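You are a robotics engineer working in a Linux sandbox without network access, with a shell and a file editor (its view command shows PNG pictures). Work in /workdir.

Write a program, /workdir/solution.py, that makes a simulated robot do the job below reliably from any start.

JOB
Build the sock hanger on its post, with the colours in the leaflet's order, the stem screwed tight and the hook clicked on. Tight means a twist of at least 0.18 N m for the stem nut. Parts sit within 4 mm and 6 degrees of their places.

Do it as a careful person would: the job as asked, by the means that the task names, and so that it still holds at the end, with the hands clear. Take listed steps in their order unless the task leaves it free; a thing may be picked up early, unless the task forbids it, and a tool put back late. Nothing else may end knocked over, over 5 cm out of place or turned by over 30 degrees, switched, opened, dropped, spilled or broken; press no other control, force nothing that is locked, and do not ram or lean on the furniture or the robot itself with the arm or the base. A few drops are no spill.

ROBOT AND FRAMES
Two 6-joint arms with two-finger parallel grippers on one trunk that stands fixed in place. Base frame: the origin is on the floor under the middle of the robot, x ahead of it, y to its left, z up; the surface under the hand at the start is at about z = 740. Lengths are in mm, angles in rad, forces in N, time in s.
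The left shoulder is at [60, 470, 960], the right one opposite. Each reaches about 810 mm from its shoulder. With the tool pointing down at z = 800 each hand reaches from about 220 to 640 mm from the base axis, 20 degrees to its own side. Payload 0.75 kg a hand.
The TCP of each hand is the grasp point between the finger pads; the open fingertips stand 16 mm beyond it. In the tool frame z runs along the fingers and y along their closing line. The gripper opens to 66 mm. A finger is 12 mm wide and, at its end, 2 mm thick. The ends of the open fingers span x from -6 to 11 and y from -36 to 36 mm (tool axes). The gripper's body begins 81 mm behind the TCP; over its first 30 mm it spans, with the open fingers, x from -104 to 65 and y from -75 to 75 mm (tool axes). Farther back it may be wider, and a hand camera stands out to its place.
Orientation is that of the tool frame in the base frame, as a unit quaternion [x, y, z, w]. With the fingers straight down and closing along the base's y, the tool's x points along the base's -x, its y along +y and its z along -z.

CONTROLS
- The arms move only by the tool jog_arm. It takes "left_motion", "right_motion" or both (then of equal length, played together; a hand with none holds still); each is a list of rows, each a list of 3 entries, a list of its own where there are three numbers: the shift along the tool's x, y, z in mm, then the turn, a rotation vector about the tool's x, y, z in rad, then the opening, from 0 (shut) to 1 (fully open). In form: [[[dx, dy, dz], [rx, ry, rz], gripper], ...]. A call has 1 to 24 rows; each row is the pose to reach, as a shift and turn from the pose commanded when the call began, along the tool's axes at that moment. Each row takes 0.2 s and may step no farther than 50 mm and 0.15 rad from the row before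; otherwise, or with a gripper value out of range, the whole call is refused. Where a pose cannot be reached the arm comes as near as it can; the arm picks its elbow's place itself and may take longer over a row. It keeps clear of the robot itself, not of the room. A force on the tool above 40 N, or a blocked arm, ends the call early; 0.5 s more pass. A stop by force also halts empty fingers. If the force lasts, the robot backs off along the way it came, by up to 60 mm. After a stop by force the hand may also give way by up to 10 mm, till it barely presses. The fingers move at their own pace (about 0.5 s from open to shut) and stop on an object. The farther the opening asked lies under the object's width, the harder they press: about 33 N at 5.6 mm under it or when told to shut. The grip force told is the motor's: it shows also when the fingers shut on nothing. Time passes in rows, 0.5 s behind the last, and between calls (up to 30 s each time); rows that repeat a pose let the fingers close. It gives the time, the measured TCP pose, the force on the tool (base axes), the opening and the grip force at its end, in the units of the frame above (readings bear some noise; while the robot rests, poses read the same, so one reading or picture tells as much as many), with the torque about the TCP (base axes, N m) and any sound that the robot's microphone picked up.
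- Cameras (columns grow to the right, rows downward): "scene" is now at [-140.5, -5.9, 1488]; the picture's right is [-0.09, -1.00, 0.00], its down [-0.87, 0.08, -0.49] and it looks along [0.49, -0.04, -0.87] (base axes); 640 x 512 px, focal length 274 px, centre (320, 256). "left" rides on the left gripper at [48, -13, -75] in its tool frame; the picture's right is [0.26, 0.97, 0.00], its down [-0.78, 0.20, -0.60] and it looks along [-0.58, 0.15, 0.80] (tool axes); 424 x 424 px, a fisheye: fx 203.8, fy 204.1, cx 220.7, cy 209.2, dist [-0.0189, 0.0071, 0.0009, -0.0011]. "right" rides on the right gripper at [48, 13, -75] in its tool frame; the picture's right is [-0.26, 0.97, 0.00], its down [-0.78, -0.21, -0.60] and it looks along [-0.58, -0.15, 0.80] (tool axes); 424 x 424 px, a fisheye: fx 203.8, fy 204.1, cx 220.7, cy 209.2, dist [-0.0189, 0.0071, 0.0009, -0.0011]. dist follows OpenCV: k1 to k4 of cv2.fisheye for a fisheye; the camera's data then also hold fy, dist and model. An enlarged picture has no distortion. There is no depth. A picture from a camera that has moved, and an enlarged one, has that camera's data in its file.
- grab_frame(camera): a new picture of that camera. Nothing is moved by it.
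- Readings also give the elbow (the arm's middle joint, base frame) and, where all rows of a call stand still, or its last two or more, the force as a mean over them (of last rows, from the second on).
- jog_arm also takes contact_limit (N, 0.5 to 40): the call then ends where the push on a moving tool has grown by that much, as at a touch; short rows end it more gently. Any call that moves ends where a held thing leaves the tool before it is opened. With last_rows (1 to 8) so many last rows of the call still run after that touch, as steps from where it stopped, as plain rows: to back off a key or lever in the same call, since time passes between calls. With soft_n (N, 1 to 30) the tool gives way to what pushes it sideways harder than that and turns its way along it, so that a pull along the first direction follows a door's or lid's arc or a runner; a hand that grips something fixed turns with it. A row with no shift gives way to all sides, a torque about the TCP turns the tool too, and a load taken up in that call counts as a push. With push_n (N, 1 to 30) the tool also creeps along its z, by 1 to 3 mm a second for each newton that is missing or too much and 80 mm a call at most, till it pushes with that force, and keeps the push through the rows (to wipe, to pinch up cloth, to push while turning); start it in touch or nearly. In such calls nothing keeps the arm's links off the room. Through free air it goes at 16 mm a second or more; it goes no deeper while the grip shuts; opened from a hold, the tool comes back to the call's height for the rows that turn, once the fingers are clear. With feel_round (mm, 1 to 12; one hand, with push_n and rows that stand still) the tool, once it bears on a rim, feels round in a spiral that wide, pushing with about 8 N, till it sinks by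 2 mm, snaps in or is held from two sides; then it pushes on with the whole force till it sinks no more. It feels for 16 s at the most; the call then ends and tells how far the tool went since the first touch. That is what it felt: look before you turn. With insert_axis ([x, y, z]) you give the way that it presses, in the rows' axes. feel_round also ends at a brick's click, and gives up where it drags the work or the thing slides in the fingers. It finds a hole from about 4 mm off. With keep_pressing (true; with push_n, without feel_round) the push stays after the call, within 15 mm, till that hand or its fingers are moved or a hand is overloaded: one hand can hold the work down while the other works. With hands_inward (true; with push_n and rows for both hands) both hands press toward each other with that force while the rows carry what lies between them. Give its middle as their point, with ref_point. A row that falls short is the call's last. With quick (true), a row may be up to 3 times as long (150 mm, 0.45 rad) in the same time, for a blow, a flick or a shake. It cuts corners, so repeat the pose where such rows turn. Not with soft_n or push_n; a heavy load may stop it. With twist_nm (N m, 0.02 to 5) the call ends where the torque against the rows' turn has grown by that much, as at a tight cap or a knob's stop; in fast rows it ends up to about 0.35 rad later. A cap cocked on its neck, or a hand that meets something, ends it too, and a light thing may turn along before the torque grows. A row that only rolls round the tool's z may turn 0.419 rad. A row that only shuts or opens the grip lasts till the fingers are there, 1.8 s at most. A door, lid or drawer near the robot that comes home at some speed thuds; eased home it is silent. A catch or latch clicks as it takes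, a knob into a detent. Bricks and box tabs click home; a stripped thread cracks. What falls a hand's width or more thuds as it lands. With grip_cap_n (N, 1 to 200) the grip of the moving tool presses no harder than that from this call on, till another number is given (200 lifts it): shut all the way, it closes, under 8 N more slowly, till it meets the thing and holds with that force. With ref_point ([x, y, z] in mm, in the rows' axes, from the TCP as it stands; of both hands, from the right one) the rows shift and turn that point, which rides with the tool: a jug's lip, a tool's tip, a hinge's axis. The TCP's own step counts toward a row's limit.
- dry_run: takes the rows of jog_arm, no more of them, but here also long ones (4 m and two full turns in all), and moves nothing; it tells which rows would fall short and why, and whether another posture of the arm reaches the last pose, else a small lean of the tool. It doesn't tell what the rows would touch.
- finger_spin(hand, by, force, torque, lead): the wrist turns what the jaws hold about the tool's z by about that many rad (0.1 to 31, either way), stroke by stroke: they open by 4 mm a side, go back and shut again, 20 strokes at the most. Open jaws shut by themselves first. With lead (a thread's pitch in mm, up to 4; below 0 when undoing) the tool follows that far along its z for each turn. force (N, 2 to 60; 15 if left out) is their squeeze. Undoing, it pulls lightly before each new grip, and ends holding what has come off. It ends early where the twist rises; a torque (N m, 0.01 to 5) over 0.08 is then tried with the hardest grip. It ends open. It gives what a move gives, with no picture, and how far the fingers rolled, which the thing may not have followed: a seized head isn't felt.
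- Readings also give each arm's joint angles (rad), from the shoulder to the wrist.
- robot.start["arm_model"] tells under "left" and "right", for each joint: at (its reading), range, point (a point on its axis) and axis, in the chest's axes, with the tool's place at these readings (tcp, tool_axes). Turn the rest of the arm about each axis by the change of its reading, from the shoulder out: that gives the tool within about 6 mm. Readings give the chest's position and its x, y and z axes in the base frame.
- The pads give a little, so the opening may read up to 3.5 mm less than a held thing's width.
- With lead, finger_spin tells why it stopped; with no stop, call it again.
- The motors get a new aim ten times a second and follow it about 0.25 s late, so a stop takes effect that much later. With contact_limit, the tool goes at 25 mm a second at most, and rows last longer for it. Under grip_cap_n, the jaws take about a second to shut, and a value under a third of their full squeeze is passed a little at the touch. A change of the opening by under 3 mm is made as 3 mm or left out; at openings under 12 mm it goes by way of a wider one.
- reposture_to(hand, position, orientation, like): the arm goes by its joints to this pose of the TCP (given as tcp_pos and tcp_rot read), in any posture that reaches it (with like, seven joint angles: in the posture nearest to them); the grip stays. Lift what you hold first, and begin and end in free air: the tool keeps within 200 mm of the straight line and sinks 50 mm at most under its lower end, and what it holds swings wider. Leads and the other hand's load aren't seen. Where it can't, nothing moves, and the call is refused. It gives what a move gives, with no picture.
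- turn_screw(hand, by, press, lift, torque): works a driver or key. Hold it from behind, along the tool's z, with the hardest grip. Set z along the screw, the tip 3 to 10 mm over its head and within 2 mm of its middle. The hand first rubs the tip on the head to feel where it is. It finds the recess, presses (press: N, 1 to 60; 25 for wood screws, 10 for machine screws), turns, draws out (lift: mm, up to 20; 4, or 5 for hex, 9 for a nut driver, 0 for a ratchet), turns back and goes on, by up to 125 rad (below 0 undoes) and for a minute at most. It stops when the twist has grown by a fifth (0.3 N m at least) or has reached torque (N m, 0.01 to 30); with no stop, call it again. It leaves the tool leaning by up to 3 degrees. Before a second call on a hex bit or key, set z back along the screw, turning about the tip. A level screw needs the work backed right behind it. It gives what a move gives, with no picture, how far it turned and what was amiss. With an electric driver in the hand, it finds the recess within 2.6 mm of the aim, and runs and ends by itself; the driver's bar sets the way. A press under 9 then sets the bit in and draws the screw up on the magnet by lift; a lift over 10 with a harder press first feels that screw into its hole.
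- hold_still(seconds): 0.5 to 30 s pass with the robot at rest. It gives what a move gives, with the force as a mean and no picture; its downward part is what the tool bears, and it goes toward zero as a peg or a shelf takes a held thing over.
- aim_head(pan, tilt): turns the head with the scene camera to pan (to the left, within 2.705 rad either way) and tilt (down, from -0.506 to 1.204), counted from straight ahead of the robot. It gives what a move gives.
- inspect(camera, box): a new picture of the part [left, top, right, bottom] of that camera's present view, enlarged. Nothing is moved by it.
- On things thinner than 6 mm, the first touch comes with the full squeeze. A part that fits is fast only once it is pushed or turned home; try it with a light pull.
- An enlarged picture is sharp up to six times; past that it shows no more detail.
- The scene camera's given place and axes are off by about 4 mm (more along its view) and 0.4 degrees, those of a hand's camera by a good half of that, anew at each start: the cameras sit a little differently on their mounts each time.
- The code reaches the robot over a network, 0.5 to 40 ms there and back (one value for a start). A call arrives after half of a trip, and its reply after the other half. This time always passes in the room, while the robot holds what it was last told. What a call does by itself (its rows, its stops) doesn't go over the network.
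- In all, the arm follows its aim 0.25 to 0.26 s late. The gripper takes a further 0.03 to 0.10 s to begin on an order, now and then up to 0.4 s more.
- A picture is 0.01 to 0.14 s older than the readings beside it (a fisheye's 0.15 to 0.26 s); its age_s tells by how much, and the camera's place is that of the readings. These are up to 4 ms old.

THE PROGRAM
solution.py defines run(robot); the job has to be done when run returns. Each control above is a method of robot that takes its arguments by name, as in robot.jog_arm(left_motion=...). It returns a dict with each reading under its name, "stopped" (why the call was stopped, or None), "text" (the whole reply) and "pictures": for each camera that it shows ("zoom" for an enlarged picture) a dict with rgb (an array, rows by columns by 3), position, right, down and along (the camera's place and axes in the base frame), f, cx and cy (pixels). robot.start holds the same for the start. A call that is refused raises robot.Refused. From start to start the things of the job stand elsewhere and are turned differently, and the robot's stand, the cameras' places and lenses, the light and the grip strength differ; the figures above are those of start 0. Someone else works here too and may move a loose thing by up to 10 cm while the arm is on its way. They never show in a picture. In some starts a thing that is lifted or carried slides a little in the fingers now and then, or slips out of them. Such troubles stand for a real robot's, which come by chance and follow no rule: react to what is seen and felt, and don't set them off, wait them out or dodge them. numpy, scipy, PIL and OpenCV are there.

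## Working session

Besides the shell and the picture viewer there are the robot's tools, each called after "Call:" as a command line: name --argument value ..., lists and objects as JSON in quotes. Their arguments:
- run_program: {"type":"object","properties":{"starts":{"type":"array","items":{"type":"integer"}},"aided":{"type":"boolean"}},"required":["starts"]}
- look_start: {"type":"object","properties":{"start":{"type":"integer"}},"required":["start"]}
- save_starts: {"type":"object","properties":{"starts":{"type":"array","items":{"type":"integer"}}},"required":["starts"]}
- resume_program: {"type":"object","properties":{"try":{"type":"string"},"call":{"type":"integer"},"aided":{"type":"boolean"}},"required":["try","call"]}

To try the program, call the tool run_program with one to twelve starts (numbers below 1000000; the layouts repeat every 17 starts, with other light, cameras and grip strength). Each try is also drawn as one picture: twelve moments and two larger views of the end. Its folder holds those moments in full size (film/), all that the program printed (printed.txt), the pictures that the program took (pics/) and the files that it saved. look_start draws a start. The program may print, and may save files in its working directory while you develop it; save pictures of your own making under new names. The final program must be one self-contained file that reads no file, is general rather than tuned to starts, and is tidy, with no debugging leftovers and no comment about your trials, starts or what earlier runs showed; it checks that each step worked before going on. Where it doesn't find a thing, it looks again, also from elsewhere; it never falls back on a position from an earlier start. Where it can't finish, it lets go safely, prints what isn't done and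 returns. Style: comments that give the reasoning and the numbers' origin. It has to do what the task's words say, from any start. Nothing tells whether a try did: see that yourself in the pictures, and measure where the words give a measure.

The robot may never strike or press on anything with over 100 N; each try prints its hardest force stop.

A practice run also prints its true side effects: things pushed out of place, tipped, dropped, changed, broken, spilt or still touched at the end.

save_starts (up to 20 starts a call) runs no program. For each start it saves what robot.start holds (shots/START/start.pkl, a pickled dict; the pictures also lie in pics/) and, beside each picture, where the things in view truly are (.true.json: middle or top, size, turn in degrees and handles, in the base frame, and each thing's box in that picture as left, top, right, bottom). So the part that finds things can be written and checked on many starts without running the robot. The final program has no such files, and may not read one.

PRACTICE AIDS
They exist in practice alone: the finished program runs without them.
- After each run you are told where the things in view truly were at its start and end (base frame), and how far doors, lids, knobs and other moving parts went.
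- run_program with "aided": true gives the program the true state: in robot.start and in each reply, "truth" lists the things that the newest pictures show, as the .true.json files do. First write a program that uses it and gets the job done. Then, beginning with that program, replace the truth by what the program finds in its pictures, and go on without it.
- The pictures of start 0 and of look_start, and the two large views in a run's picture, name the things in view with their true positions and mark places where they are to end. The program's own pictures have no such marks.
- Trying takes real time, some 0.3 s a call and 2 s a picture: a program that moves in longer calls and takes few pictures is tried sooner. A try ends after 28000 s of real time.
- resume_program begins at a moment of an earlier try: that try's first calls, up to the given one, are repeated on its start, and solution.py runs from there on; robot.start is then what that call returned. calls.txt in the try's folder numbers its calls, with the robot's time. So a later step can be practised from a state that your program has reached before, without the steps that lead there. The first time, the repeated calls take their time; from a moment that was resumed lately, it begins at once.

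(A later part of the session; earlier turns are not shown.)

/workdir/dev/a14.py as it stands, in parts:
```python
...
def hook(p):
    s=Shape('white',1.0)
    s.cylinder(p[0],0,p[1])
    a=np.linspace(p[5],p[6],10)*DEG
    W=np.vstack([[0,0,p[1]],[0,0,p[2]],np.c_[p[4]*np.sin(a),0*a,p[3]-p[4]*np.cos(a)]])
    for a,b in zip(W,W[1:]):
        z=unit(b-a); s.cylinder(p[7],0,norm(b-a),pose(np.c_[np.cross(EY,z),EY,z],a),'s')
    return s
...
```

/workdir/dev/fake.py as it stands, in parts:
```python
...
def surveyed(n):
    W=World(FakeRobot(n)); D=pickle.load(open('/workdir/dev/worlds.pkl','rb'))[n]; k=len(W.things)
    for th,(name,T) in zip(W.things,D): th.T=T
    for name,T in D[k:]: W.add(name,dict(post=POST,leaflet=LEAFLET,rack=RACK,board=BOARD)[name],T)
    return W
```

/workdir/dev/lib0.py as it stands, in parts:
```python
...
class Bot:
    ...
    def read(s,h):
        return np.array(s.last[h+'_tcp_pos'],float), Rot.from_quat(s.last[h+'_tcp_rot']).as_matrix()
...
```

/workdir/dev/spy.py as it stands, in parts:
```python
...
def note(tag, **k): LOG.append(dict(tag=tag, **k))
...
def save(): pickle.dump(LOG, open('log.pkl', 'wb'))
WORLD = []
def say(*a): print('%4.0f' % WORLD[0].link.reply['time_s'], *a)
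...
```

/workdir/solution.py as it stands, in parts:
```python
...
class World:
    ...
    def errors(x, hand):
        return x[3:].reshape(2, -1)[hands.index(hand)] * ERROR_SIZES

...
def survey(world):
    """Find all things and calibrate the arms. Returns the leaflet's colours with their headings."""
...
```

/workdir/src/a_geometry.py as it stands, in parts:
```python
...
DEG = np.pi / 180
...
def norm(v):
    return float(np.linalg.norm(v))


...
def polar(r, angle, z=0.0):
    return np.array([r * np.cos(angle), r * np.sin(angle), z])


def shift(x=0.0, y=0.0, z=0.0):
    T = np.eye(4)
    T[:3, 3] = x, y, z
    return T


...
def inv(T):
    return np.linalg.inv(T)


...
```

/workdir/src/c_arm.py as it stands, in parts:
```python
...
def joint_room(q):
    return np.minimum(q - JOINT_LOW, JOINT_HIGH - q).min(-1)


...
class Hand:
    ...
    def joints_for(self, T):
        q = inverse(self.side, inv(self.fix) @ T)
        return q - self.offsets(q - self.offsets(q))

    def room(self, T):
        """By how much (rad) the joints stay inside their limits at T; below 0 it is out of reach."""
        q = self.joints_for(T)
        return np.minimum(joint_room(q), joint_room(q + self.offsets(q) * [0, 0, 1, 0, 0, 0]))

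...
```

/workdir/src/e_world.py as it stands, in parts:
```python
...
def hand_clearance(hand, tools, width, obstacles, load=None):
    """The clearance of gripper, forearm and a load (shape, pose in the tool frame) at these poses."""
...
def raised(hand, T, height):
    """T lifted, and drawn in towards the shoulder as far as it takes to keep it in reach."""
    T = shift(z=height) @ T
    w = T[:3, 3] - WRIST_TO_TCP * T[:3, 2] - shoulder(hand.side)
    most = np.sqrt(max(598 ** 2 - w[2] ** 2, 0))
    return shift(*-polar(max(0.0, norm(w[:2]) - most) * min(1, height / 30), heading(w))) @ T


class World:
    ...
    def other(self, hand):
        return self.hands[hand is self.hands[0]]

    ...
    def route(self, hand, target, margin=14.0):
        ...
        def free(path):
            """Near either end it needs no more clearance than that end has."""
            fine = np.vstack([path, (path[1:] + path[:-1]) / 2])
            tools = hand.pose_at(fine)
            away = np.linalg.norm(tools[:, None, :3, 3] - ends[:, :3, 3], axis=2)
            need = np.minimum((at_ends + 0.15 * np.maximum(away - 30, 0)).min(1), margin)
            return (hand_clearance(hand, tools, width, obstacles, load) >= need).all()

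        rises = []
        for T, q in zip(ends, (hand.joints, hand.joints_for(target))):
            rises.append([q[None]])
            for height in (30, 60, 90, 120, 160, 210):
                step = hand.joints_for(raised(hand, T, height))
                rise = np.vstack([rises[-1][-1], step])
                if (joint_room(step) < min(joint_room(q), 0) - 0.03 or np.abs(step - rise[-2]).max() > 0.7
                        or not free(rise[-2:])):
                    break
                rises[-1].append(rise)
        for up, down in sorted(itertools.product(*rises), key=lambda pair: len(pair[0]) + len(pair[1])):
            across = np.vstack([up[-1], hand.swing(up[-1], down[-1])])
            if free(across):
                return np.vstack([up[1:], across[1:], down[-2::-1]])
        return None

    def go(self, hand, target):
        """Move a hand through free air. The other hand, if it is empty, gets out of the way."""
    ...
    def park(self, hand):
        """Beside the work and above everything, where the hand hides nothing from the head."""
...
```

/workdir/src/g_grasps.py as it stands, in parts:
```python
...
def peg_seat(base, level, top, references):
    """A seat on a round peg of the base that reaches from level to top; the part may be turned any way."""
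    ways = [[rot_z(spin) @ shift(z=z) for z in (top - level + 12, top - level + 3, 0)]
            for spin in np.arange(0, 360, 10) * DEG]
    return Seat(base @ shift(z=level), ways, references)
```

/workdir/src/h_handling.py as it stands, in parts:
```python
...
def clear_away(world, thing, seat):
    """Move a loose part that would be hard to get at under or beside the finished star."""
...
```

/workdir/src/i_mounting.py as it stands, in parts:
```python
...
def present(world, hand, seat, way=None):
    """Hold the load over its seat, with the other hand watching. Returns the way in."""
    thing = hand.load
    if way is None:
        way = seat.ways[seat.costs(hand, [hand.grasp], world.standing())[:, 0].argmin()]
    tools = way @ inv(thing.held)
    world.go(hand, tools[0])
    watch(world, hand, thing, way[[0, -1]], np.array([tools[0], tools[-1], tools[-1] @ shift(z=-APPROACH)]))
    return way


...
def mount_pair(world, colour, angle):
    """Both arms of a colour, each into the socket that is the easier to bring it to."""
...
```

```bash
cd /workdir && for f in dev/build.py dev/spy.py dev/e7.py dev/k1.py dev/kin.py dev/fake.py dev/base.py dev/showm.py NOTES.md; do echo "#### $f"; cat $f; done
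```

```text
#### dev/build.py
import glob, sys
files = sorted(glob.glob('/workdir/src/[a-y]_*.py')) + (sys.argv[1:] or ['/workdir/src/z_run.py'])
open('/workdir/solution.py', 'w').write(''.join(open(f).read() for f in files))
compile(open('/workdir/solution.py').read(), 'solution.py', 'exec')
#### dev/spy.py


# ---- development logging ----
import pickle
np.set_printoptions(precision=2, suppress=True, linewidth=200)
LOG = []
def note(tag, **k): LOG.append(dict(tag=tag, **k))
def pack(v):
    d = {k: x for k, x in v.__dict__.items() if k not in ('smooth', '_likeness')}
    d['rgb'] = v.rgb.astype(np.uint8)
    return d
def fmt(d): return '%s mm %s deg' % (np.round(d[:3], 2), np.round(d[3:] / DEG, 2))
def save(): pickle.dump(LOG, open('log.pkl', 'wb'))
WORLD = []
def say(*a): print('%4.0f' % WORLD[0].link.reply['time_s'], *a)
def gname(g):
    z = g.T[:3, 2]; p = apply(g.T, [3, 0, 10]); return '[%.0f,%.0f/%+.0f%s]' % (p[0], p[2], np.arctan2(z[0], -z[2]) / DEG, 't' if g.T[0, 0] < 0 else 'o')
#### dev/e7.py

def insert_arm(world, hand, seat):
    arm = hand.load
    k = seat.costs(hand, [hand.grasp], world.standing())[:, 0].argmin(); side = (1, 1, -1, -1)[k]
    def tool(part): return seat.T @ part @ inv(arm.held)
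    def state(tag):
        P = inv(seat.T) @ hand.at @ arm.held
        c = apply(P, [-BAR_HALF, side * BAR_HALF, -TENON])
        say('  ', tag, 'corner', np.array([c[0] + SOCKET_HALF, SOCKET_HALF - side * c[1], c[2]]), 'rot', rotvec(P) / DEG, 'F', np.array(hand.told('force')))
    def slide(*parts):
        path, start = [], slide.at
        for part in parts:
            path.append(hand.line(tool(part), 2, start)); start = tool(part)
        slide.at = start
        hand.play(hand.leading(np.vstack(path))[0])
    world.go(hand, tool(cornered(side, BIAS, BIAS, 14)))
    watch(world, hand, seat.ways[k])
    say('way', k, measure(world, hand, seat))
    T = tool(cornered(side, BIAS, BIAS, 3)); hand.follow(hand.line(T, 6)); hand.settle(T, 0.6); state('hover')
    measure(world, hand, seat); state('measured')
    T = tool(cornered(side, BIAS, BIAS, 3)); hand.settle(T, 0.7); state('hover'); slide.at = T
    slide(cornered(side, BIAS, BIAS, -6)); state('press')
    slide(cornered(side, -4, -4, -6)); state('slide')
    slide(cornered(side, -4, -4, -6, 0)); state('straight')
    slide(cornered(side, -1, -1, -12, 0)); state('deep')
    measure(world, hand, seat); state('measured')
    slide(shift(z=seat.proud[k] - 2)); state('home')
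    let_go(hand)
    arm.T, arm.mounted = seat.T @ rot_y(DROOP), True

def run(robot):
    W = World(robot); WORLD.append(W)
    try:
        colours = survey(W); say(W.hub.T[:3, 3], [h.errors[:9] / DEG for h in W.hands])
        for colour, angle in colours[:2]:
            arms = [a for a in W.arms if a.shape is ARMS[colour]]
            seats = [arm_seat(W.hub, angle + k * np.pi) for k in (0, 1)]
            def cost(order):
                plans = [plan_for(W, a, s) for a, s in zip(arms, order)]
                return sum(p.cost if p else 100 for p in plans)
            for arm, seat in zip(arms, min((seats, seats[::-1]), key=cost)):
                insert_arm(W, fetch(W, arm, seat), seat)
    finally:
        save()
#### dev/k1.py
exec(open('/workdir/dev/kin.py').read())
import traceback
VERBOSE=len(sys.argv)>2
for n in eval(sys.argv[1]):
    W=surveyed(n); t=time.time(); ROWS[0]=0
    try:
        for h in W.hands: W.park(h)
        seats={W.disc:peg_seat(W.hub.T,14.4,48,[]),W.nut:peg_seat(W.hub.T,32.4,48,[]),W.hook:peg_seat(W.hub.T,84.4,98.4,[])}
        for p,s in seats.items(): T=p.T; clear_away(W,p,s); (T is not p.T) and print('  ',n,p.name,'->',apply(p.T,middle(p.shape))[:2].round(),'%.0fs'%(time.time()-t))
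        for c,a in [('blue', 90.0), ('green', 135.0), ('yellow', 0.0), ('pink', 45.0)]: mount_pair(W,c,a*DEG)
        for p,s in seats.items():
            h=fetch(W,p,s); way=present(W,h,s); h.follow(h.line(way[-1]@inv(p.held))); p.T=way[-1]; p.mounted=True; let_go(h)
        print(n,'ok rows',ROWS[0],'%.0fs'%(time.time()-t))
    except Trouble as e: print(n,'TROUBLE',e,'%.0fs'%(time.time()-t))
#### dev/kin.py
exec(open('/workdir/dev/fake.py').read())
# kinematic stand-in: moves succeed exactly, cameras confirm the belief
VERBOSE=False; ROWS=[0]
def say(*a):
    if VERBOSE: print('   ',*a)
def _put(h,q):
    r=h.link.reply=dict(h.link.reply); T=forward(h.side,q); r[h.name+'_joint angles']=np.insert(q,2,0); r[h.name+'_tcp_pos']=T[:3,3]; r[h.name+'_tcp_rot']=Rotation.from_matrix(T[:3,:3]).as_quat()
    r[h.name+'_grip_width']=h.opening if h.opening>0 else getattr(h,'on',0)
def _follow(h,path,**o):
    path=np.array(path); ROWS[0]+=len(path)+4
    if joint_room(path).min()<-0.12: print('      ROOM',h.name,joint_room(path).min(),path[joint_room(path).argmin()])
    _put(h,path[-1])
Hand.follow=_follow
Hand.play=lambda h,aims,**o:_follow(h,aims)
Hand.leading=lambda h,path:(path,0)
Hand.settle=lambda h,T,*a:_put(h,h.joints_for(T))
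def _grip(h,o,rows=1,**k): h.opening=o; _put(h,h.joints)
Hand.grip=_grip
def sight(world,hand,thing,T,*a): return T
def measure(world,hand,thing,seat):
    if thing is not hand.load and hand.opening==0 and thing in world.arms: thing.T=seat.T@rot_y(DROOP); say('poked by',hand.name)
    return True
_close=close_on
def close_on(hand,thing,T,grasp): hand.on=grasp.width-1; r=_close(hand,thing,T,grasp); hand.on=0 if r is None else hand.on; return r
#### dev/fake.py
exec(open('/workdir/dev/base.py').read())
class FakeRobot:
    class Refused(Exception): pass
    def __init__(s,n): s.start=pickle.load(open('/workdir/shots/%d/start.pkl'%n,'rb'))
def layout(n):
    W=World(FakeRobot(n)); W.things=W.things[:1]; things=[]
    for f in glob.glob('/workdir/shots/%d/pics/*.true.json'%n):
        for t in json.load(open(f))['things']:
            if not any(t['name']==u['name'] and t['centre']==u['centre'] for u in things): things.append(t)
    W.arms=[]
    for t in things:
        x,y,z=t['centre']; a=t['yaw']*DEG; n_=t['name']
        if 'peg arm' in n_:
            c=n_.split()[0]; T=shift(x,y,0)@rot_z(a)@shift(-66)@RACK_RESTS[0][0]
            W.arms.append(W.add(c,ARMS[c],T,grasps=ARM_GRASPS)); W.add('rack',RACK,T@rot_y(-2*DEG))
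        elif 'hub' in n_: W.hub=W.add('hub',HUB,shift(x,y,823)); W.add('post',POST,W.hub.T); W.add('leaflet',LEAFLET,shift(x+215,y,740)@LEAFLET_LEAN)
        elif 'disc' in n_: W.disc=W.add('disc',DISC,shift(x,y,740),DISC_RESTS,DISC_GRASPS)
        elif 'nut' in n_: W.nut=W.add('nut',NUT,shift(x,y)@rot_z(a+np.pi)@shift(-33)@NUT_RESTS[0][0],NUT_RESTS,NUT_GRASPS)
        elif 'hook' in n_: W.hook=W.add('hook',HOOK,shift(x,y,z-747)@rot_z(a-np.pi/2)@shift(-45)@HOOK_RESTS[0][0],HOOK_RESTS,HOOK_GRASPS)
        elif 'board' in n_: W.add('board',BOARD,shift(x,y,740)@rot_z(a+np.pi/2))
    return W
def gname(g): 
    z=g.T[:3,2]; p=apply(g.T,[3,0,10]); return 'x%.0f/%+.0f%s'%(p[0],np.arctan2(z[0],-z[2])/DEG,'t' if g.T[0,0]<0 else 'o')

def surveyed(n):
    W=World(FakeRobot(n)); D=pickle.load(open('/workdir/dev/worlds.pkl','rb'))[n]; k=len(W.things)
    for th,(name,T) in zip(W.things,D): th.T=T
    for name,T in D[k:]: W.add(name,dict(post=POST,leaflet=LEAFLET,rack=RACK,board=BOARD)[name],T)
    return W
#### dev/base.py
import glob, pickle, json, sys, time
for _f in sorted(glob.glob('/workdir/src/[a-y]_*.py')): exec(compile(open(_f).read(),_f,'exec'))
np.set_printoptions(precision=2, suppress=True, linewidth=200)
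def draw(view, items, hiders=(), sc=1):
    im=view.rgb.astype(np.uint8)[:,:,::-1].copy()
    if sc!=1: im=cv2.resize(im,None,fx=sc,fy=sc,interpolation=cv2.INTER_CUBIC)
    for shape,T in items:
        t=Trace(shape,T,view,hiders)
        for (u,v),k in zip((t.uv+0.5)*sc-0.5,t.kind):
            cv2.circle(im,(int(u*16),int(v*16)),12,[(255,0,0),(0,0,255),(0,255,0)][k],-1,cv2.LINE_AA,4)
    return im
def sheet(ims,cols,out='/workdir/pics/m.png',sc=1):
    ims=[cv2.resize(i,None,fx=sc,fy=sc,interpolation=cv2.INTER_AREA) for i in ims] if sc!=1 else ims
    H=max(i.shape[0] for i in ims);W=max(i.shape[1] for i in ims); rows=(len(ims)+cols-1)//cols
    g=np.zeros((rows*H,cols*W,3),np.uint8)
    for k,i in enumerate(ims): g[k//cols*H:k//cols*H+i.shape[0],k%cols*W:k%cols*W+i.shape[1]]=i
    cv2.imwrite(out,g)
def label(im,t):
    cv2.putText(im,t,(3,16),0,0.55,(0,0,0),3); cv2.putText(im,t,(3,16),0,0.55,(0,255,255),1); return im
def reading(r,h): return pose(Rotation.from_quat(r[h+'_tcp_rot']).as_matrix(), r[h+'_tcp_pos'])
def fmt(d): return '%s mm %s deg'%(np.round(d[:3],2),np.round(d[3:]/DEG,2))
def measure(make, x0, data, iters=4, sigma=1.5, hiders=None):
    """data: list of [views, T]; shape parameters x and poses are fitted together"""
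    x=np.array(x0,float)
    for it in range(iters):
        S=make(x); A=np.eye(len(x))*1e-2; b=np.zeros(len(x))
        for n,d in enumerate(data):
            hd=hiders[n] if hiders else ()
            f=refine(S,d[1],d[0],d[1],d[2] if len(d)>2 else spread(10,10),hd,sigmas=(4,2,sigma)); d[1]=f.T
            Js=[];Gs=[];es=[];ws=[]
            for v in d[0]:
                t=Trace(S,f.T,v,hd)
                if len(t.P)<5: continue
                t.search(10); off,sure,J=t.residuals(f.T,sigma*(2 if it<iters-2 else 1))
                G=np.zeros((len(off),len(x)))
                for k in range(len(x)):
                    y=x.copy(); y[k]+=0.01
                    P2=make(y).edges(apply(inv(f.T),v.camera[:3,3]))[0] if False else CACHE(make,y).edges(apply(inv(f.T),v.camera[:3,3]))[0]
                    from scipy.spatial import cKDTree
                    dd,ii=cKDTree(P2).query(t.P); dP=(P2[ii]-t.P)/0.01; dP[dd>0.05]=0
                    G[:,k]=((dP@f.T[:3,:3].T)*J[:,:3]).sum(1)
                Js.append(J);Gs.append(G);es.append(off);ws.append(sure)
            J=np.vstack(Js);G=np.vstack(Gs);e=np.concatenate(es);w=np.concatenate(ws)[:,None]
            Hp=np.linalg.inv(J.T@(J*w)+np.linalg.inv(d[2] if len(d)>2 else spread(10,10)))
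            A+=G.T@(G*w)-G.T@(J*w)@Hp@J.T@(G*w); b+=G.T@(w[:,0]*e)-G.T@(J*w)@Hp@J.T@(w[:,0]*e)
        x+=np.linalg.solve(A,b)
    print('x',x,'sd',np.sqrt(np.diag(np.linalg.inv(A))))
    return x
_c={}
def CACHE(make,y):
    k=(id(make),tuple(y))
    if k not in _c: _c[k]=make(y)
    return _c[k]
def unpack(d):
    v=View.__new__(View); v.__dict__.update(d); v.rgb=d['rgb'].astype(np.float32); v.smooth=cv2.GaussianBlur(v.rgb,(0,0),0.9); v._likeness={}; return v
def load(run):
    import os
    d=sorted(glob.glob('/workdir/runs/%s*'%run))[0]
    return pickle.load(open(d+'/log.pkl','rb'))
def scatter(series,W=420,H=330,title=''):
    im=np.full((H,W,3),255,np.uint8); A=np.vstack([np.c_[x,y] for x,y,c in series if len(x)]); lo,hi=A.min(0),A.max(0); lo,hi=lo-(hi-lo)*.05-1e-6,hi+(hi-lo)*.05+1e-6
    P=lambda x,y:(int((x-lo[0])/(hi[0]-lo[0])*W),int(H-(y-lo[1])/(hi[1]-lo[1])*H))
    for k in(0,1):
        st=10**np.floor(np.log10((hi[k]-lo[k])/3)); st*=5 if (hi[k]-lo[k])/st>20 else 2 if (hi[k]-lo[k])/st>10 else 1
        for t in np.arange(np.ceil(lo[k]/st),hi[k]/st)*st:
            a,b=(P(t,lo[1]),P(t,hi[1])) if k==0 else (P(lo[0],t),P(hi[0],t))
            cv2.line(im,a,b,(120,)*3 if abs(t)<1e-9 else (220,)*3); cv2.putText(im,'%g'%t,(a[0]+1,a[1]-2),0,.38,(0,0,0))
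    for x,y,c in series:
        for a,b in zip(x,y): cv2.circle(im,P(a,b),3,c,-1)
    cv2.putText(im,title,(40,14),0,.5,(0,0,0)); cv2.rectangle(im,(0,0),(W-1,H-1),(0,0,0)); return im

def note(*a,**k): pass
def pack(v): return None
def say(*a): pass
#### dev/showm.py
exec(open('/workdir/dev/base.py').read())
# showm.py run slice [scale cols]: measure views with the fitted edges
def shape_of(n): return ARMS[n.split()[0]] if 'peg arm' in n else {'hub':HUB,'disc':DISC,'stem nut':NUT,'hook':HOOK,'post':POST,'rack':RACK,'board':BOARD,'leaflet':LEAFLET,'furniture':FURNITURE}[n]
if __name__=='__main__':
  L=load(sys.argv[1]); E=[(i,e) for i,e in enumerate(L) if e['tag']=='measure']; print(len(E)); ims=[]
  for i,e in (eval('E[%s]'%sys.argv[2]) if ':' in sys.argv[2] else [E[int(k)] for k in sys.argv[2].split(',')]):
    v=unpack(e['view']); x=e['x']; c=e['centre']; ride=x[e['k']]
    items=[(shape_of(e['name']),nudged(e['part'],x[0]*e.get('held',1)+x[2]-ride,c))]+[(shape_of(n),nudged(T,-ride,c)) for n,T in e['things'] if n in e['refs']]
    hid=[(gripper_shape(round(e['widths'][0])),nudged(e['own'],x[0]-ride,c)),(gripper_shape(round(e['widths'][1])),nudged(e['mate'],x[1]-ride,c))]+[(shape_of(n),nudged(T,-ride,c)) for n,T in e['things'][1:] if T is not None and n not in e['refs']]
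    im=v.rgb.astype(np.uint8)[:,:,::-1].copy(); im=cv2.resize(im,None,fx=1.5,fy=1.5,interpolation=cv2.INTER_CUBIC)
    for b,(S,T) in enumerate(items):
        t=Trace(S,T,v,hid+items[:b]+items[b+1:])
        for (u,w),k in zip((t.uv+0.5)*1.5-0.5,t.kind): cv2.circle(im,(int(u*16),int(w*16)),12,[(255,0,0),(0,0,255),(0,255,0)][k],-1,cv2.LINE_AA,4)
    ims.append(label(im,str(i)))
  sheet(ims,int(sys.argv[4]) if len(sys.argv)>4 else 2,sc=float(sys.argv[3]) if len(sys.argv)>3 else 1)
#### NOTES.md
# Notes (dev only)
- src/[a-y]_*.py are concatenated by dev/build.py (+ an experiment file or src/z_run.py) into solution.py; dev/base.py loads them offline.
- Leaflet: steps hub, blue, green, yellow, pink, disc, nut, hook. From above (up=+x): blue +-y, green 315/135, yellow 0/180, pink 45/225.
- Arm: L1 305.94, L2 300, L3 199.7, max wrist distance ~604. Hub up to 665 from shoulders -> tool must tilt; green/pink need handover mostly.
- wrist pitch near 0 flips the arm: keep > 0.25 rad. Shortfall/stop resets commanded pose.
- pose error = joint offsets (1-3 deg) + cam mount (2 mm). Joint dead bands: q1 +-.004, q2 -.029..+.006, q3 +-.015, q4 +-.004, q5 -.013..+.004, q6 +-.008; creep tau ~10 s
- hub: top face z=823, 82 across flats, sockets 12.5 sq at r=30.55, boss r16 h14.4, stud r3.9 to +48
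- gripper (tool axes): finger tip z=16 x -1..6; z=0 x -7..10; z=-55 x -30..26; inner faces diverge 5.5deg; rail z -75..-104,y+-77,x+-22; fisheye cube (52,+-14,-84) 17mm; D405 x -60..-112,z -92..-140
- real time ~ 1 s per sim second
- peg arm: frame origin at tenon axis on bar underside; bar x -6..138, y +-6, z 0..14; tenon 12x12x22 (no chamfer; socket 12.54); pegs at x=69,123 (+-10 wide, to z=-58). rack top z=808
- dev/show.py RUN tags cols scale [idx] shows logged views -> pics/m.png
```

```bash
cd /workdir && export OMP_NUM_THREADS=1 OPENBLAS_NUM_THREADS=1 && (python3 dev/k1.py 'range(0,17,2)' > /tmp/k_even.txt 2>&1 & python3 dev/k1.py 'range(1,17,2)' > /tmp/k_odd.txt 2>&1; wait); cat /tmp/k_even.txt /tmp/k_odd.txt
```

```text
   0 disc -> [580. 325.] 5s
   0 stem nut -> [ 655. -475.] 16s
   0 hook -> [ 505. -550.] 23s
0 ok rows 2282 49s
   2 hook -> [ 630. -500.] 12s
2 ok rows 2055 45s
   4 disc -> [605. 300.] 4s
   4 stem nut -> [ 405. -525.] 14s
4 TROUBLE no place from which to watch the blue peg arm 18s
   6 stem nut -> [ 605. -550.] 5s
   6 hook -> [ 405. -575.] 10s
6 ok rows 2259 36s
   8 stem nut -> [580. 450.] 4s
   8 hook -> [ 580. -525.] 8s
8 ok rows 2647 32s
   10 disc -> [605. 450.] 5s
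   10 hook -> [ 380. -575.] 15s
10 ok rows 2058 39s
   12 stem nut -> [655. 425.] 16s
   12 hook -> [ 555. -475.] 24s
12 ok rows 2131 52s
   14 disc -> [380. 450.] 9s
14 TROUBLE the right hand is hemmed in 16s
   16 stem nut -> [ 530. -575.] 5s
   16 hook -> [ 280. -225.] 10s
16 ok rows 2111 35s
   1 stem nut -> [ 280. -175.] 11s
   1 hook -> [ 630. -525.] 16s
1 ok rows 2393 41s
   3 disc -> [280.  75.] 5s
   3 hook -> [ 605. -525.] 8s
3 ok rows 2351 36s
   5 disc -> [630. 300.] 3s
   5 hook -> [280. -50.] 6s
5 ok rows 2560 32s
   7 disc -> [655. 325.] 5s
   7 stem nut -> [ 605. -475.] 9s
7 ok rows 2370 36s
9 ok rows 2058 28s
   11 hook -> [ 555. -425.] 6s
11 ok rows 2202 30s
   13 disc -> [605. 325.] 4s
   13 stem nut -> [ 630. -475.] 9s
13 TROUBLE no place from which to watch the blue peg arm 13s
   15 stem nut -> [ 280. -175.] 4s
15 ok rows 2421 34s
```

View /workdir/start0/pics/000_scene.png

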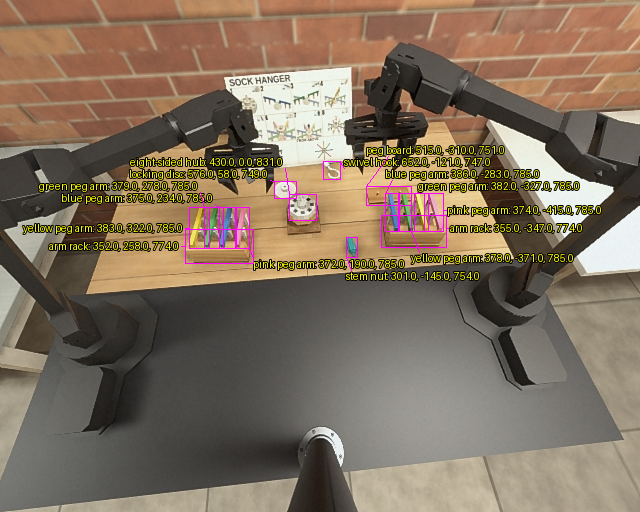

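```bash
cd /workdir && export OMP_NUM_THREADS=1 OPENBLAS_NUM_THREADS=1 && (python3 dev/k1.py '[4,13]' v > /tmp/k_even.txt 2>&1 & python3 dev/k1.py '[14]' v > /tmp/k_odd.txt 2>&1; wait); cat /tmp/k_even.txt /tmp/k_odd.txt
```

```text
    plan disc left x0/+18t 1.5 
    close left width 27.0 [-0. -0. -0.] mm [-0.  0.  0.] deg
   4 disc -> [605. 300.] 6s
    plan stem nut right x-1/+110t 3.9 
    close right width 27.4 [ 0. -0.  0.] mm [0. 0. 0.] deg
   4 stem nut -> [ 405. -525.] 17s
    plan blue peg arm right x3/-40t 2.0 
    close right width 11.0 [-0.  0.  0.] mm [-0. -0.  0.] deg
    watch [  0  15 240  90] 3.0
      deep [-1.27 -1.27 10.  ] mm [-0.  0. -0.] deg
      seated True [0. 0. 0.] mm [-0.  2.  0.] deg
    plan blue peg arm left x3/+0t 1.5 
    close left width 11.0 [ 0.  0. -0.] mm [-0.  0. -0.] deg
    nowatch 235 87 [480.71 -27.81 875.61] [476.28  82.68 879.82] [[0, 15, 240, 0], [15, 15, 200, -90], [0, 15, 290, 0], [0, 15, 200, 90], [15, 15, 240, -90], [15, 15, 240, 0], [0, 25, 290, 0], [15, 25, 240, -90]] [26.54] [30.]
4 TROUBLE no place from which to watch the blue peg arm 22s
    plan disc left x0/+31t 2.1 
    close left width 27.0 [-0. -0.  0.] mm [-0.  0. -0.] deg
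   13 disc -> [605. 325.] 5s
    plan stem nut right x-1/+70o 3.2 
    close right width 27.4 [0. 0. 0.] mm [-0. -0.  0.] deg
   13 stem nut -> [ 630. -475.] 10s
    plan blue peg arm right x3/-40t 2.0 
    close right width 11.0 [-0.  0. -0.] mm [ 0.  0. -0.] deg
    watch [  0  15 200 -90] 3.3
      deep [-1.27 -1.27 10.  ] mm [-0.  0.  0.] deg
      seated True [-0.  0.  0.] mm [-0.  2. -0.] deg
    plan blue peg arm left x3/+0t 1.5 
    close left width 11.0 [-0. -0.  0.] mm [ 0. -0. -0.] deg
    nowatch 234 86 [479.94 -28.16 875.13] [476.01  82.35 879.99] [[0, 15, 240, 0], [15, 15, 200, -90], [0, 15, 290, 0], [0, 15, 200, 90], [15, 15, 240, -90], [15, 15, 240, 0], [0, 25, 290, 0], [15, 25, 240, -90]] [26.54] [30.]
13 TROUBLE no place from which to watch the blue peg arm 15s
    plan disc left x0/+39t 2.4 
    close left width 27.0 [-0. -0.  0.] mm [-0.  0.  0.] deg
   14 disc -> [380. 450.] 9s
    plan hook right x-1/+130t 2.9 
    close right width 17.0 [ 0. -0.  0.] mm [-0. -0.  0.] deg
14 TROUBLE the right hand is hemmed in 19s
```

```bash
cd /workdir && export OMP_NUM_THREADS=1 OPENBLAS_NUM_THREADS=1 && cat > dev/t9.py <<'E'
exec(open('/workdir/dev/kin.py').read())
VERBOSE=True
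W=surveyed(14)
for h in W.hands: W.park(h)
seats={W.disc:peg_seat(W.hub.T,14.4,48,[]),W.nut:peg_seat(W.hub.T,32.4,48,[]),W.hook:peg_seat(W.hub.T,84.4,98.4,[])}
print(W.hook.T)
try:
    for p,s in seats.items(): clear_away(W,p,s)
except Trouble as e:
    import traceback; traceback.print_exc()
    h=W.hands[1]; print(h.at, h.joints, h.load and h.load.name)
    load=h.load and (h.load.shape,h.load.held)
    for H in (0,30,60,90,120):
        T=raised(h,h.at,H); print(H,T[:3,3],h.joints_for(T),h.room(T),[(t.name,hand_clearance(h,T[None],h.width,[(t.shape,t.T)],load)[0].round(1)) for t in W.things if t.T is not None and hand_clearance(h,T[None],h.width,[(t.shape,t.T)],load)[0]<25])
E
python3 dev/t9.py
```

```text
[[   0.61    0.11   -0.79  619.76]
 [   0.79   -0.09    0.6  -306.28]
 [  -0.01   -0.99   -0.14  752.23]
 [   0.      0.      0.      1.  ]]
    plan disc left x0/+39t 2.4 
    close left width 27.0 [-0. -0.  0.] mm [-0.  0.  0.] deg
    plan hook right x-1/+130t 2.9 
    close right width 17.0 [ 0. -0.  0.] mm [-0. -0.  0.] deg
[[  -0.81    0.57    0.09  611.61]
 [   0.58    0.79    0.18 -303.13]
 [   0.03    0.2    -0.98  795.2 ]
 [   0.      0.      0.      1.  ]] [0.24 0.89 1.06 0.18 1.06 0.79] hook
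0 [ 611.61 -303.13  795.2 ] [0.24 0.89 1.06 0.18 1.06 0.79] 0.2600746403200094 [('green peg arm', np.float64(8.9)), ('yellow peg arm', np.float64(15.0)), ('board', np.float64(22.1))]
30 [ 611.61 -303.13  825.2 ] [0.24 0.85 1.04 0.17 1.13 0.8 ] 0.3044787332816865 [('green peg arm', np.float64(2.5)), ('yellow peg arm', np.float64(11.6))]
60 [ 611.61 -303.13  855.2 ] [0.24 0.81 1.01 0.17 1.2  0.81] 0.3414181873614184 [('green peg arm', np.float64(11.6)), ('yellow peg arm', np.float64(19.2))]
90 [ 611.61 -303.13  885.2 ] [0.24 0.78 0.96 0.16 1.27 0.83] 0.36990047831834405 []
120 [ 611.61 -303.13  915.2 ] [0.24 0.76 0.89 0.16 1.36 0.84] 0.3883744684370426 []Traceback (most recent call last):
  File "/workdir/dev/t9.py", line 8, in <module>
    for p,s in seats.items(): clear_away(W,p,s)
                              ~~~~~~~~~~^^^^^^^
  File "/workdir/src/h_handling.py", line 195, in clear_away
    lay_down(world, plan.hand, plan.spot)
    ~~~~~~~~^^^^^^^^^^^^^^^^^^^^^^^^^^^^^
  File "/workdir/src/h_handling.py", line 171, in lay_down
    world.go(hand, shift(z=30) @ target)
    ~~~~~~~~^^^^^^^^^^^^^^^^^^^^^^^^^^^^
  File "/workdir/src/e_world.py", line 147, in go
    self.park(blocker)
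    ~~~~~~~~~^^^^^^^^^
  File "/workdir/src/e_world.py", line 161, in park
    raise Trouble(f"the {hand.name} hand is hemmed in")
Trouble: the right hand is hemmed in
```

```bash
cd /workdir && python3 - <<'E'
import re
p='src/e_world.py'; s=open(p).read()
old=s[s.index("        rises = []\n"):s.index("        for up, down in sorted(")]
new='''        def climb(T, q, slant):
            """The ever longer ways up from T, and whether something stood in the way of the next."""
            ways = [q[None]]
            for height in (30, 60, 90, 120, 160, 210):
                step = hand.joints_for(raised(hand, shift(*slant * min(height, 60)) @ T, height))
                if joint_room(step) < min(joint_room(q), 0) - 0.03 or np.abs(step - ways[-1][-1]).max() > 0.7:
                    break
                if not free(np.array([ways[-1][-1], step])):
                    return ways, True
                ways.append(np.vstack([ways[-1], step]))
            return ways, False

        rises = []
        for T, q in zip(ends, (hand.joints, hand.joints_for(target))):
            ways, blocked = climb(T, q, np.zeros(3))
            if blocked:
                ways = max([ways] + [climb(T, q, polar(0.5, a))[0] for a in np.arange(8) * 45 * DEG], key=len)
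            rises.append(ways)
'''
s=s.replace(old,new); open(p,'w').write(s)
p='src/i_mounting.py'; s=open(p).read()
s=s.replace("""    tools = way @ inv(thing.held)
    world.go(hand, tools[0])
""","""    tools = way @ inv(thing.held)
    if norm((world.other(hand).at - seat.T)[:3, 3]) < 200:
        world.park(world.other(hand))
    world.go(hand, tools[0])
""")
open(p,'w').write(s)
E
export OMP_NUM_THREADS=1 OPENBLAS_NUM_THREADS=1 && (python3 dev/k1.py '[4,13]' > /tmp/k_even.txt 2>&1 & python3 dev/k1.py '[14]' v > /tmp/k_odd.txt 2>&1; wait); cat /tmp/k_even.txt; tail -n 60 /tmp/k_odd.txt
```

```text
   4 disc -> [605. 300.] 4s
   4 stem nut -> [ 405. -525.] 13s
4 ok rows 2307 35s
   13 disc -> [605. 325.] 4s
   13 stem nut -> [ 630. -475.] 7s
13 ok rows 2262 29s
    close left width 27.0 [-0. -0.  0.] mm [-0.  0.  0.] deg
   14 disc -> [380. 450.] 7s
    plan hook right x-1/+130t 2.9 
    close right width 17.0 [ 0. -0.  0.] mm [-0. -0.  0.] deg
   14 hook -> [ 480. -500.] 13s
    plan blue peg arm right x3/+0t 1.4 
    close right width 11.0 [ 0. -0. -0.] mm [0. 0. 0.] deg
    watch [  0  15 240   0] 3.0
      deep [-1.27 -1.27 10.  ] mm [0. 0. 0.] deg
      seated True [0. 0. 0.] mm [ 0.  2. -0.] deg
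    plan blue peg arm left x3/-30t 2.2 
    close left width 11.0 [ 0.  0. -0.] mm [ 0.  0. -0.] deg
    watch [  0  15 200  90] 3.0
      deep [-1.27  1.27 10.  ] mm [-0.  0. -0.] deg
      seated True [ 0. -0.  0.] mm [ 0.  2. -0.] deg
    plan green peg arm left x3/-30o 2.3 
    close left width 11.0 [-0.  0.  0.] mm [ 0. -0. -0.] deg
    watch [ 60  15 200   0] 3.0
      deep [-1.27 -1.27 10.  ] mm [-0.  0. -0.] deg
      seated True [ 0. -0.  0.] mm [0. 2. 0.] deg
    plan green peg arm right x3/+0t 2.5 
    close right width 11.0 [0. 0. 0.] mm [-0. -0. -0.] deg
    watch [255  15 200  90] 3.6
      deep [-1.27 -1.27 10.  ] mm [ 0. -0.  0.] deg
      seated True [-0. -0.  0.] mm [ 0.  2. -0.] deg
    plan yellow peg arm left x3/-30t 2.7 
    close left width 11.0 [-0.  0.  0.] mm [-0.  0. -0.] deg
    watch [ 90  15 200   0] 2.4
      deep [-1.27 -1.27 10.  ] mm [ 0.  0. -0.] deg
      seated True [ 0. -0.  0.] mm [-0.  2. -0.] deg
    plan yellow peg arm right x3/+15o 2.3 
    close right width 11.0 [-0.  0. -0.] mm [-0. -0. -0.] deg
    watch [270  15 240 -90] 2.4
      deep [-1.27 -1.27 10.  ] mm [ 0. -0. -0.] deg
      seated True [0. 0. 6.] mm [-0.  2.  0.] deg
    watch [270  15 200   0] 3.7
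    poked by right
    poked by right
      seated True [0. 0. 0.] mm [-0.  2.  0.] deg
    plan pink peg arm left x130/+0t 4.5 x17/+30t
    close left width 11.0 [ 0.  0. -0.] mm [ 0. -0. -0.] deg
    close right width 11.0 [0. 0. 0.] mm [-0.  0.  0.] deg
    watch [330  15 240  90] 3.4
      deep [-1.27  1.27 10.  ] mm [-0. -0.  0.] deg
      seated True [-0.  0.  0.] mm [-0.  2. -0.] deg
    plan pink peg arm right x3/-10o 2.1 
    close right width 11.0 [-0.  0.  0.] mm [-0. -0. -0.] deg
    watch [315  15 240  90] 2.8
      deep [-1.27  1.27 10.  ] mm [0. 0. 0.] deg
      seated True [ 0. -0.  0.] mm [-0.  2. -0.] deg
    plan disc left x0/-34t 0.5 
    close left width 27.0 [0. 0. 0.] mm [-0.  0. -0.] deg
    watch [ 90  15 200  90] 1.8
    plan stem nut right x2/+50o 1.4 
    close right width 27.4 [ 0.  0. -0.] mm [ 0.  0. -0.] deg
    watch [255  15 200   0] 2.0
    plan hook right x0/-14t 0.7 
    close right width 17.0 [ 0.  0. -0.] mm [ 0. -0.  0.] deg
    watch [270  25 200 -90] 2.1
14 ok rows 2204 35s
```

```bash
cd /workdir && cat > dev/e8.py <<'E'


def run(robot):
    W = World(robot); WORLD.append(W)
    try:
        colours = survey(W); say(W.hub.T[:3, 3], [h.errors[:9] / DEG for h in W.hands])
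        note('world', things=[(t.name, t.T) for t in W.things], errors=[h.errors for h in W.hands], seats=[h.seat for h in W.hands])
        seats = {W.disc: peg_seat(W.hub.T, 14.4, 48, []), W.nut: peg_seat(W.hub.T, 32.4, 48, []), W.hook: peg_seat(W.hub.T, 84.4, 98.4, [])}
        for p, s in seats.items():
            clear_away(W, p, s)
        for colour, angle in colours:
            mount_pair(W, colour, angle)
        for h in W.hands: W.park(h)
        say('done')
    except Trouble as e:
        say('TROUBLE', e)
    finally:
        save()
E
python3 dev/build.py dev/spy.py dev/e8.py && wc -l solution.py
```

```text
1899 solution.py
```

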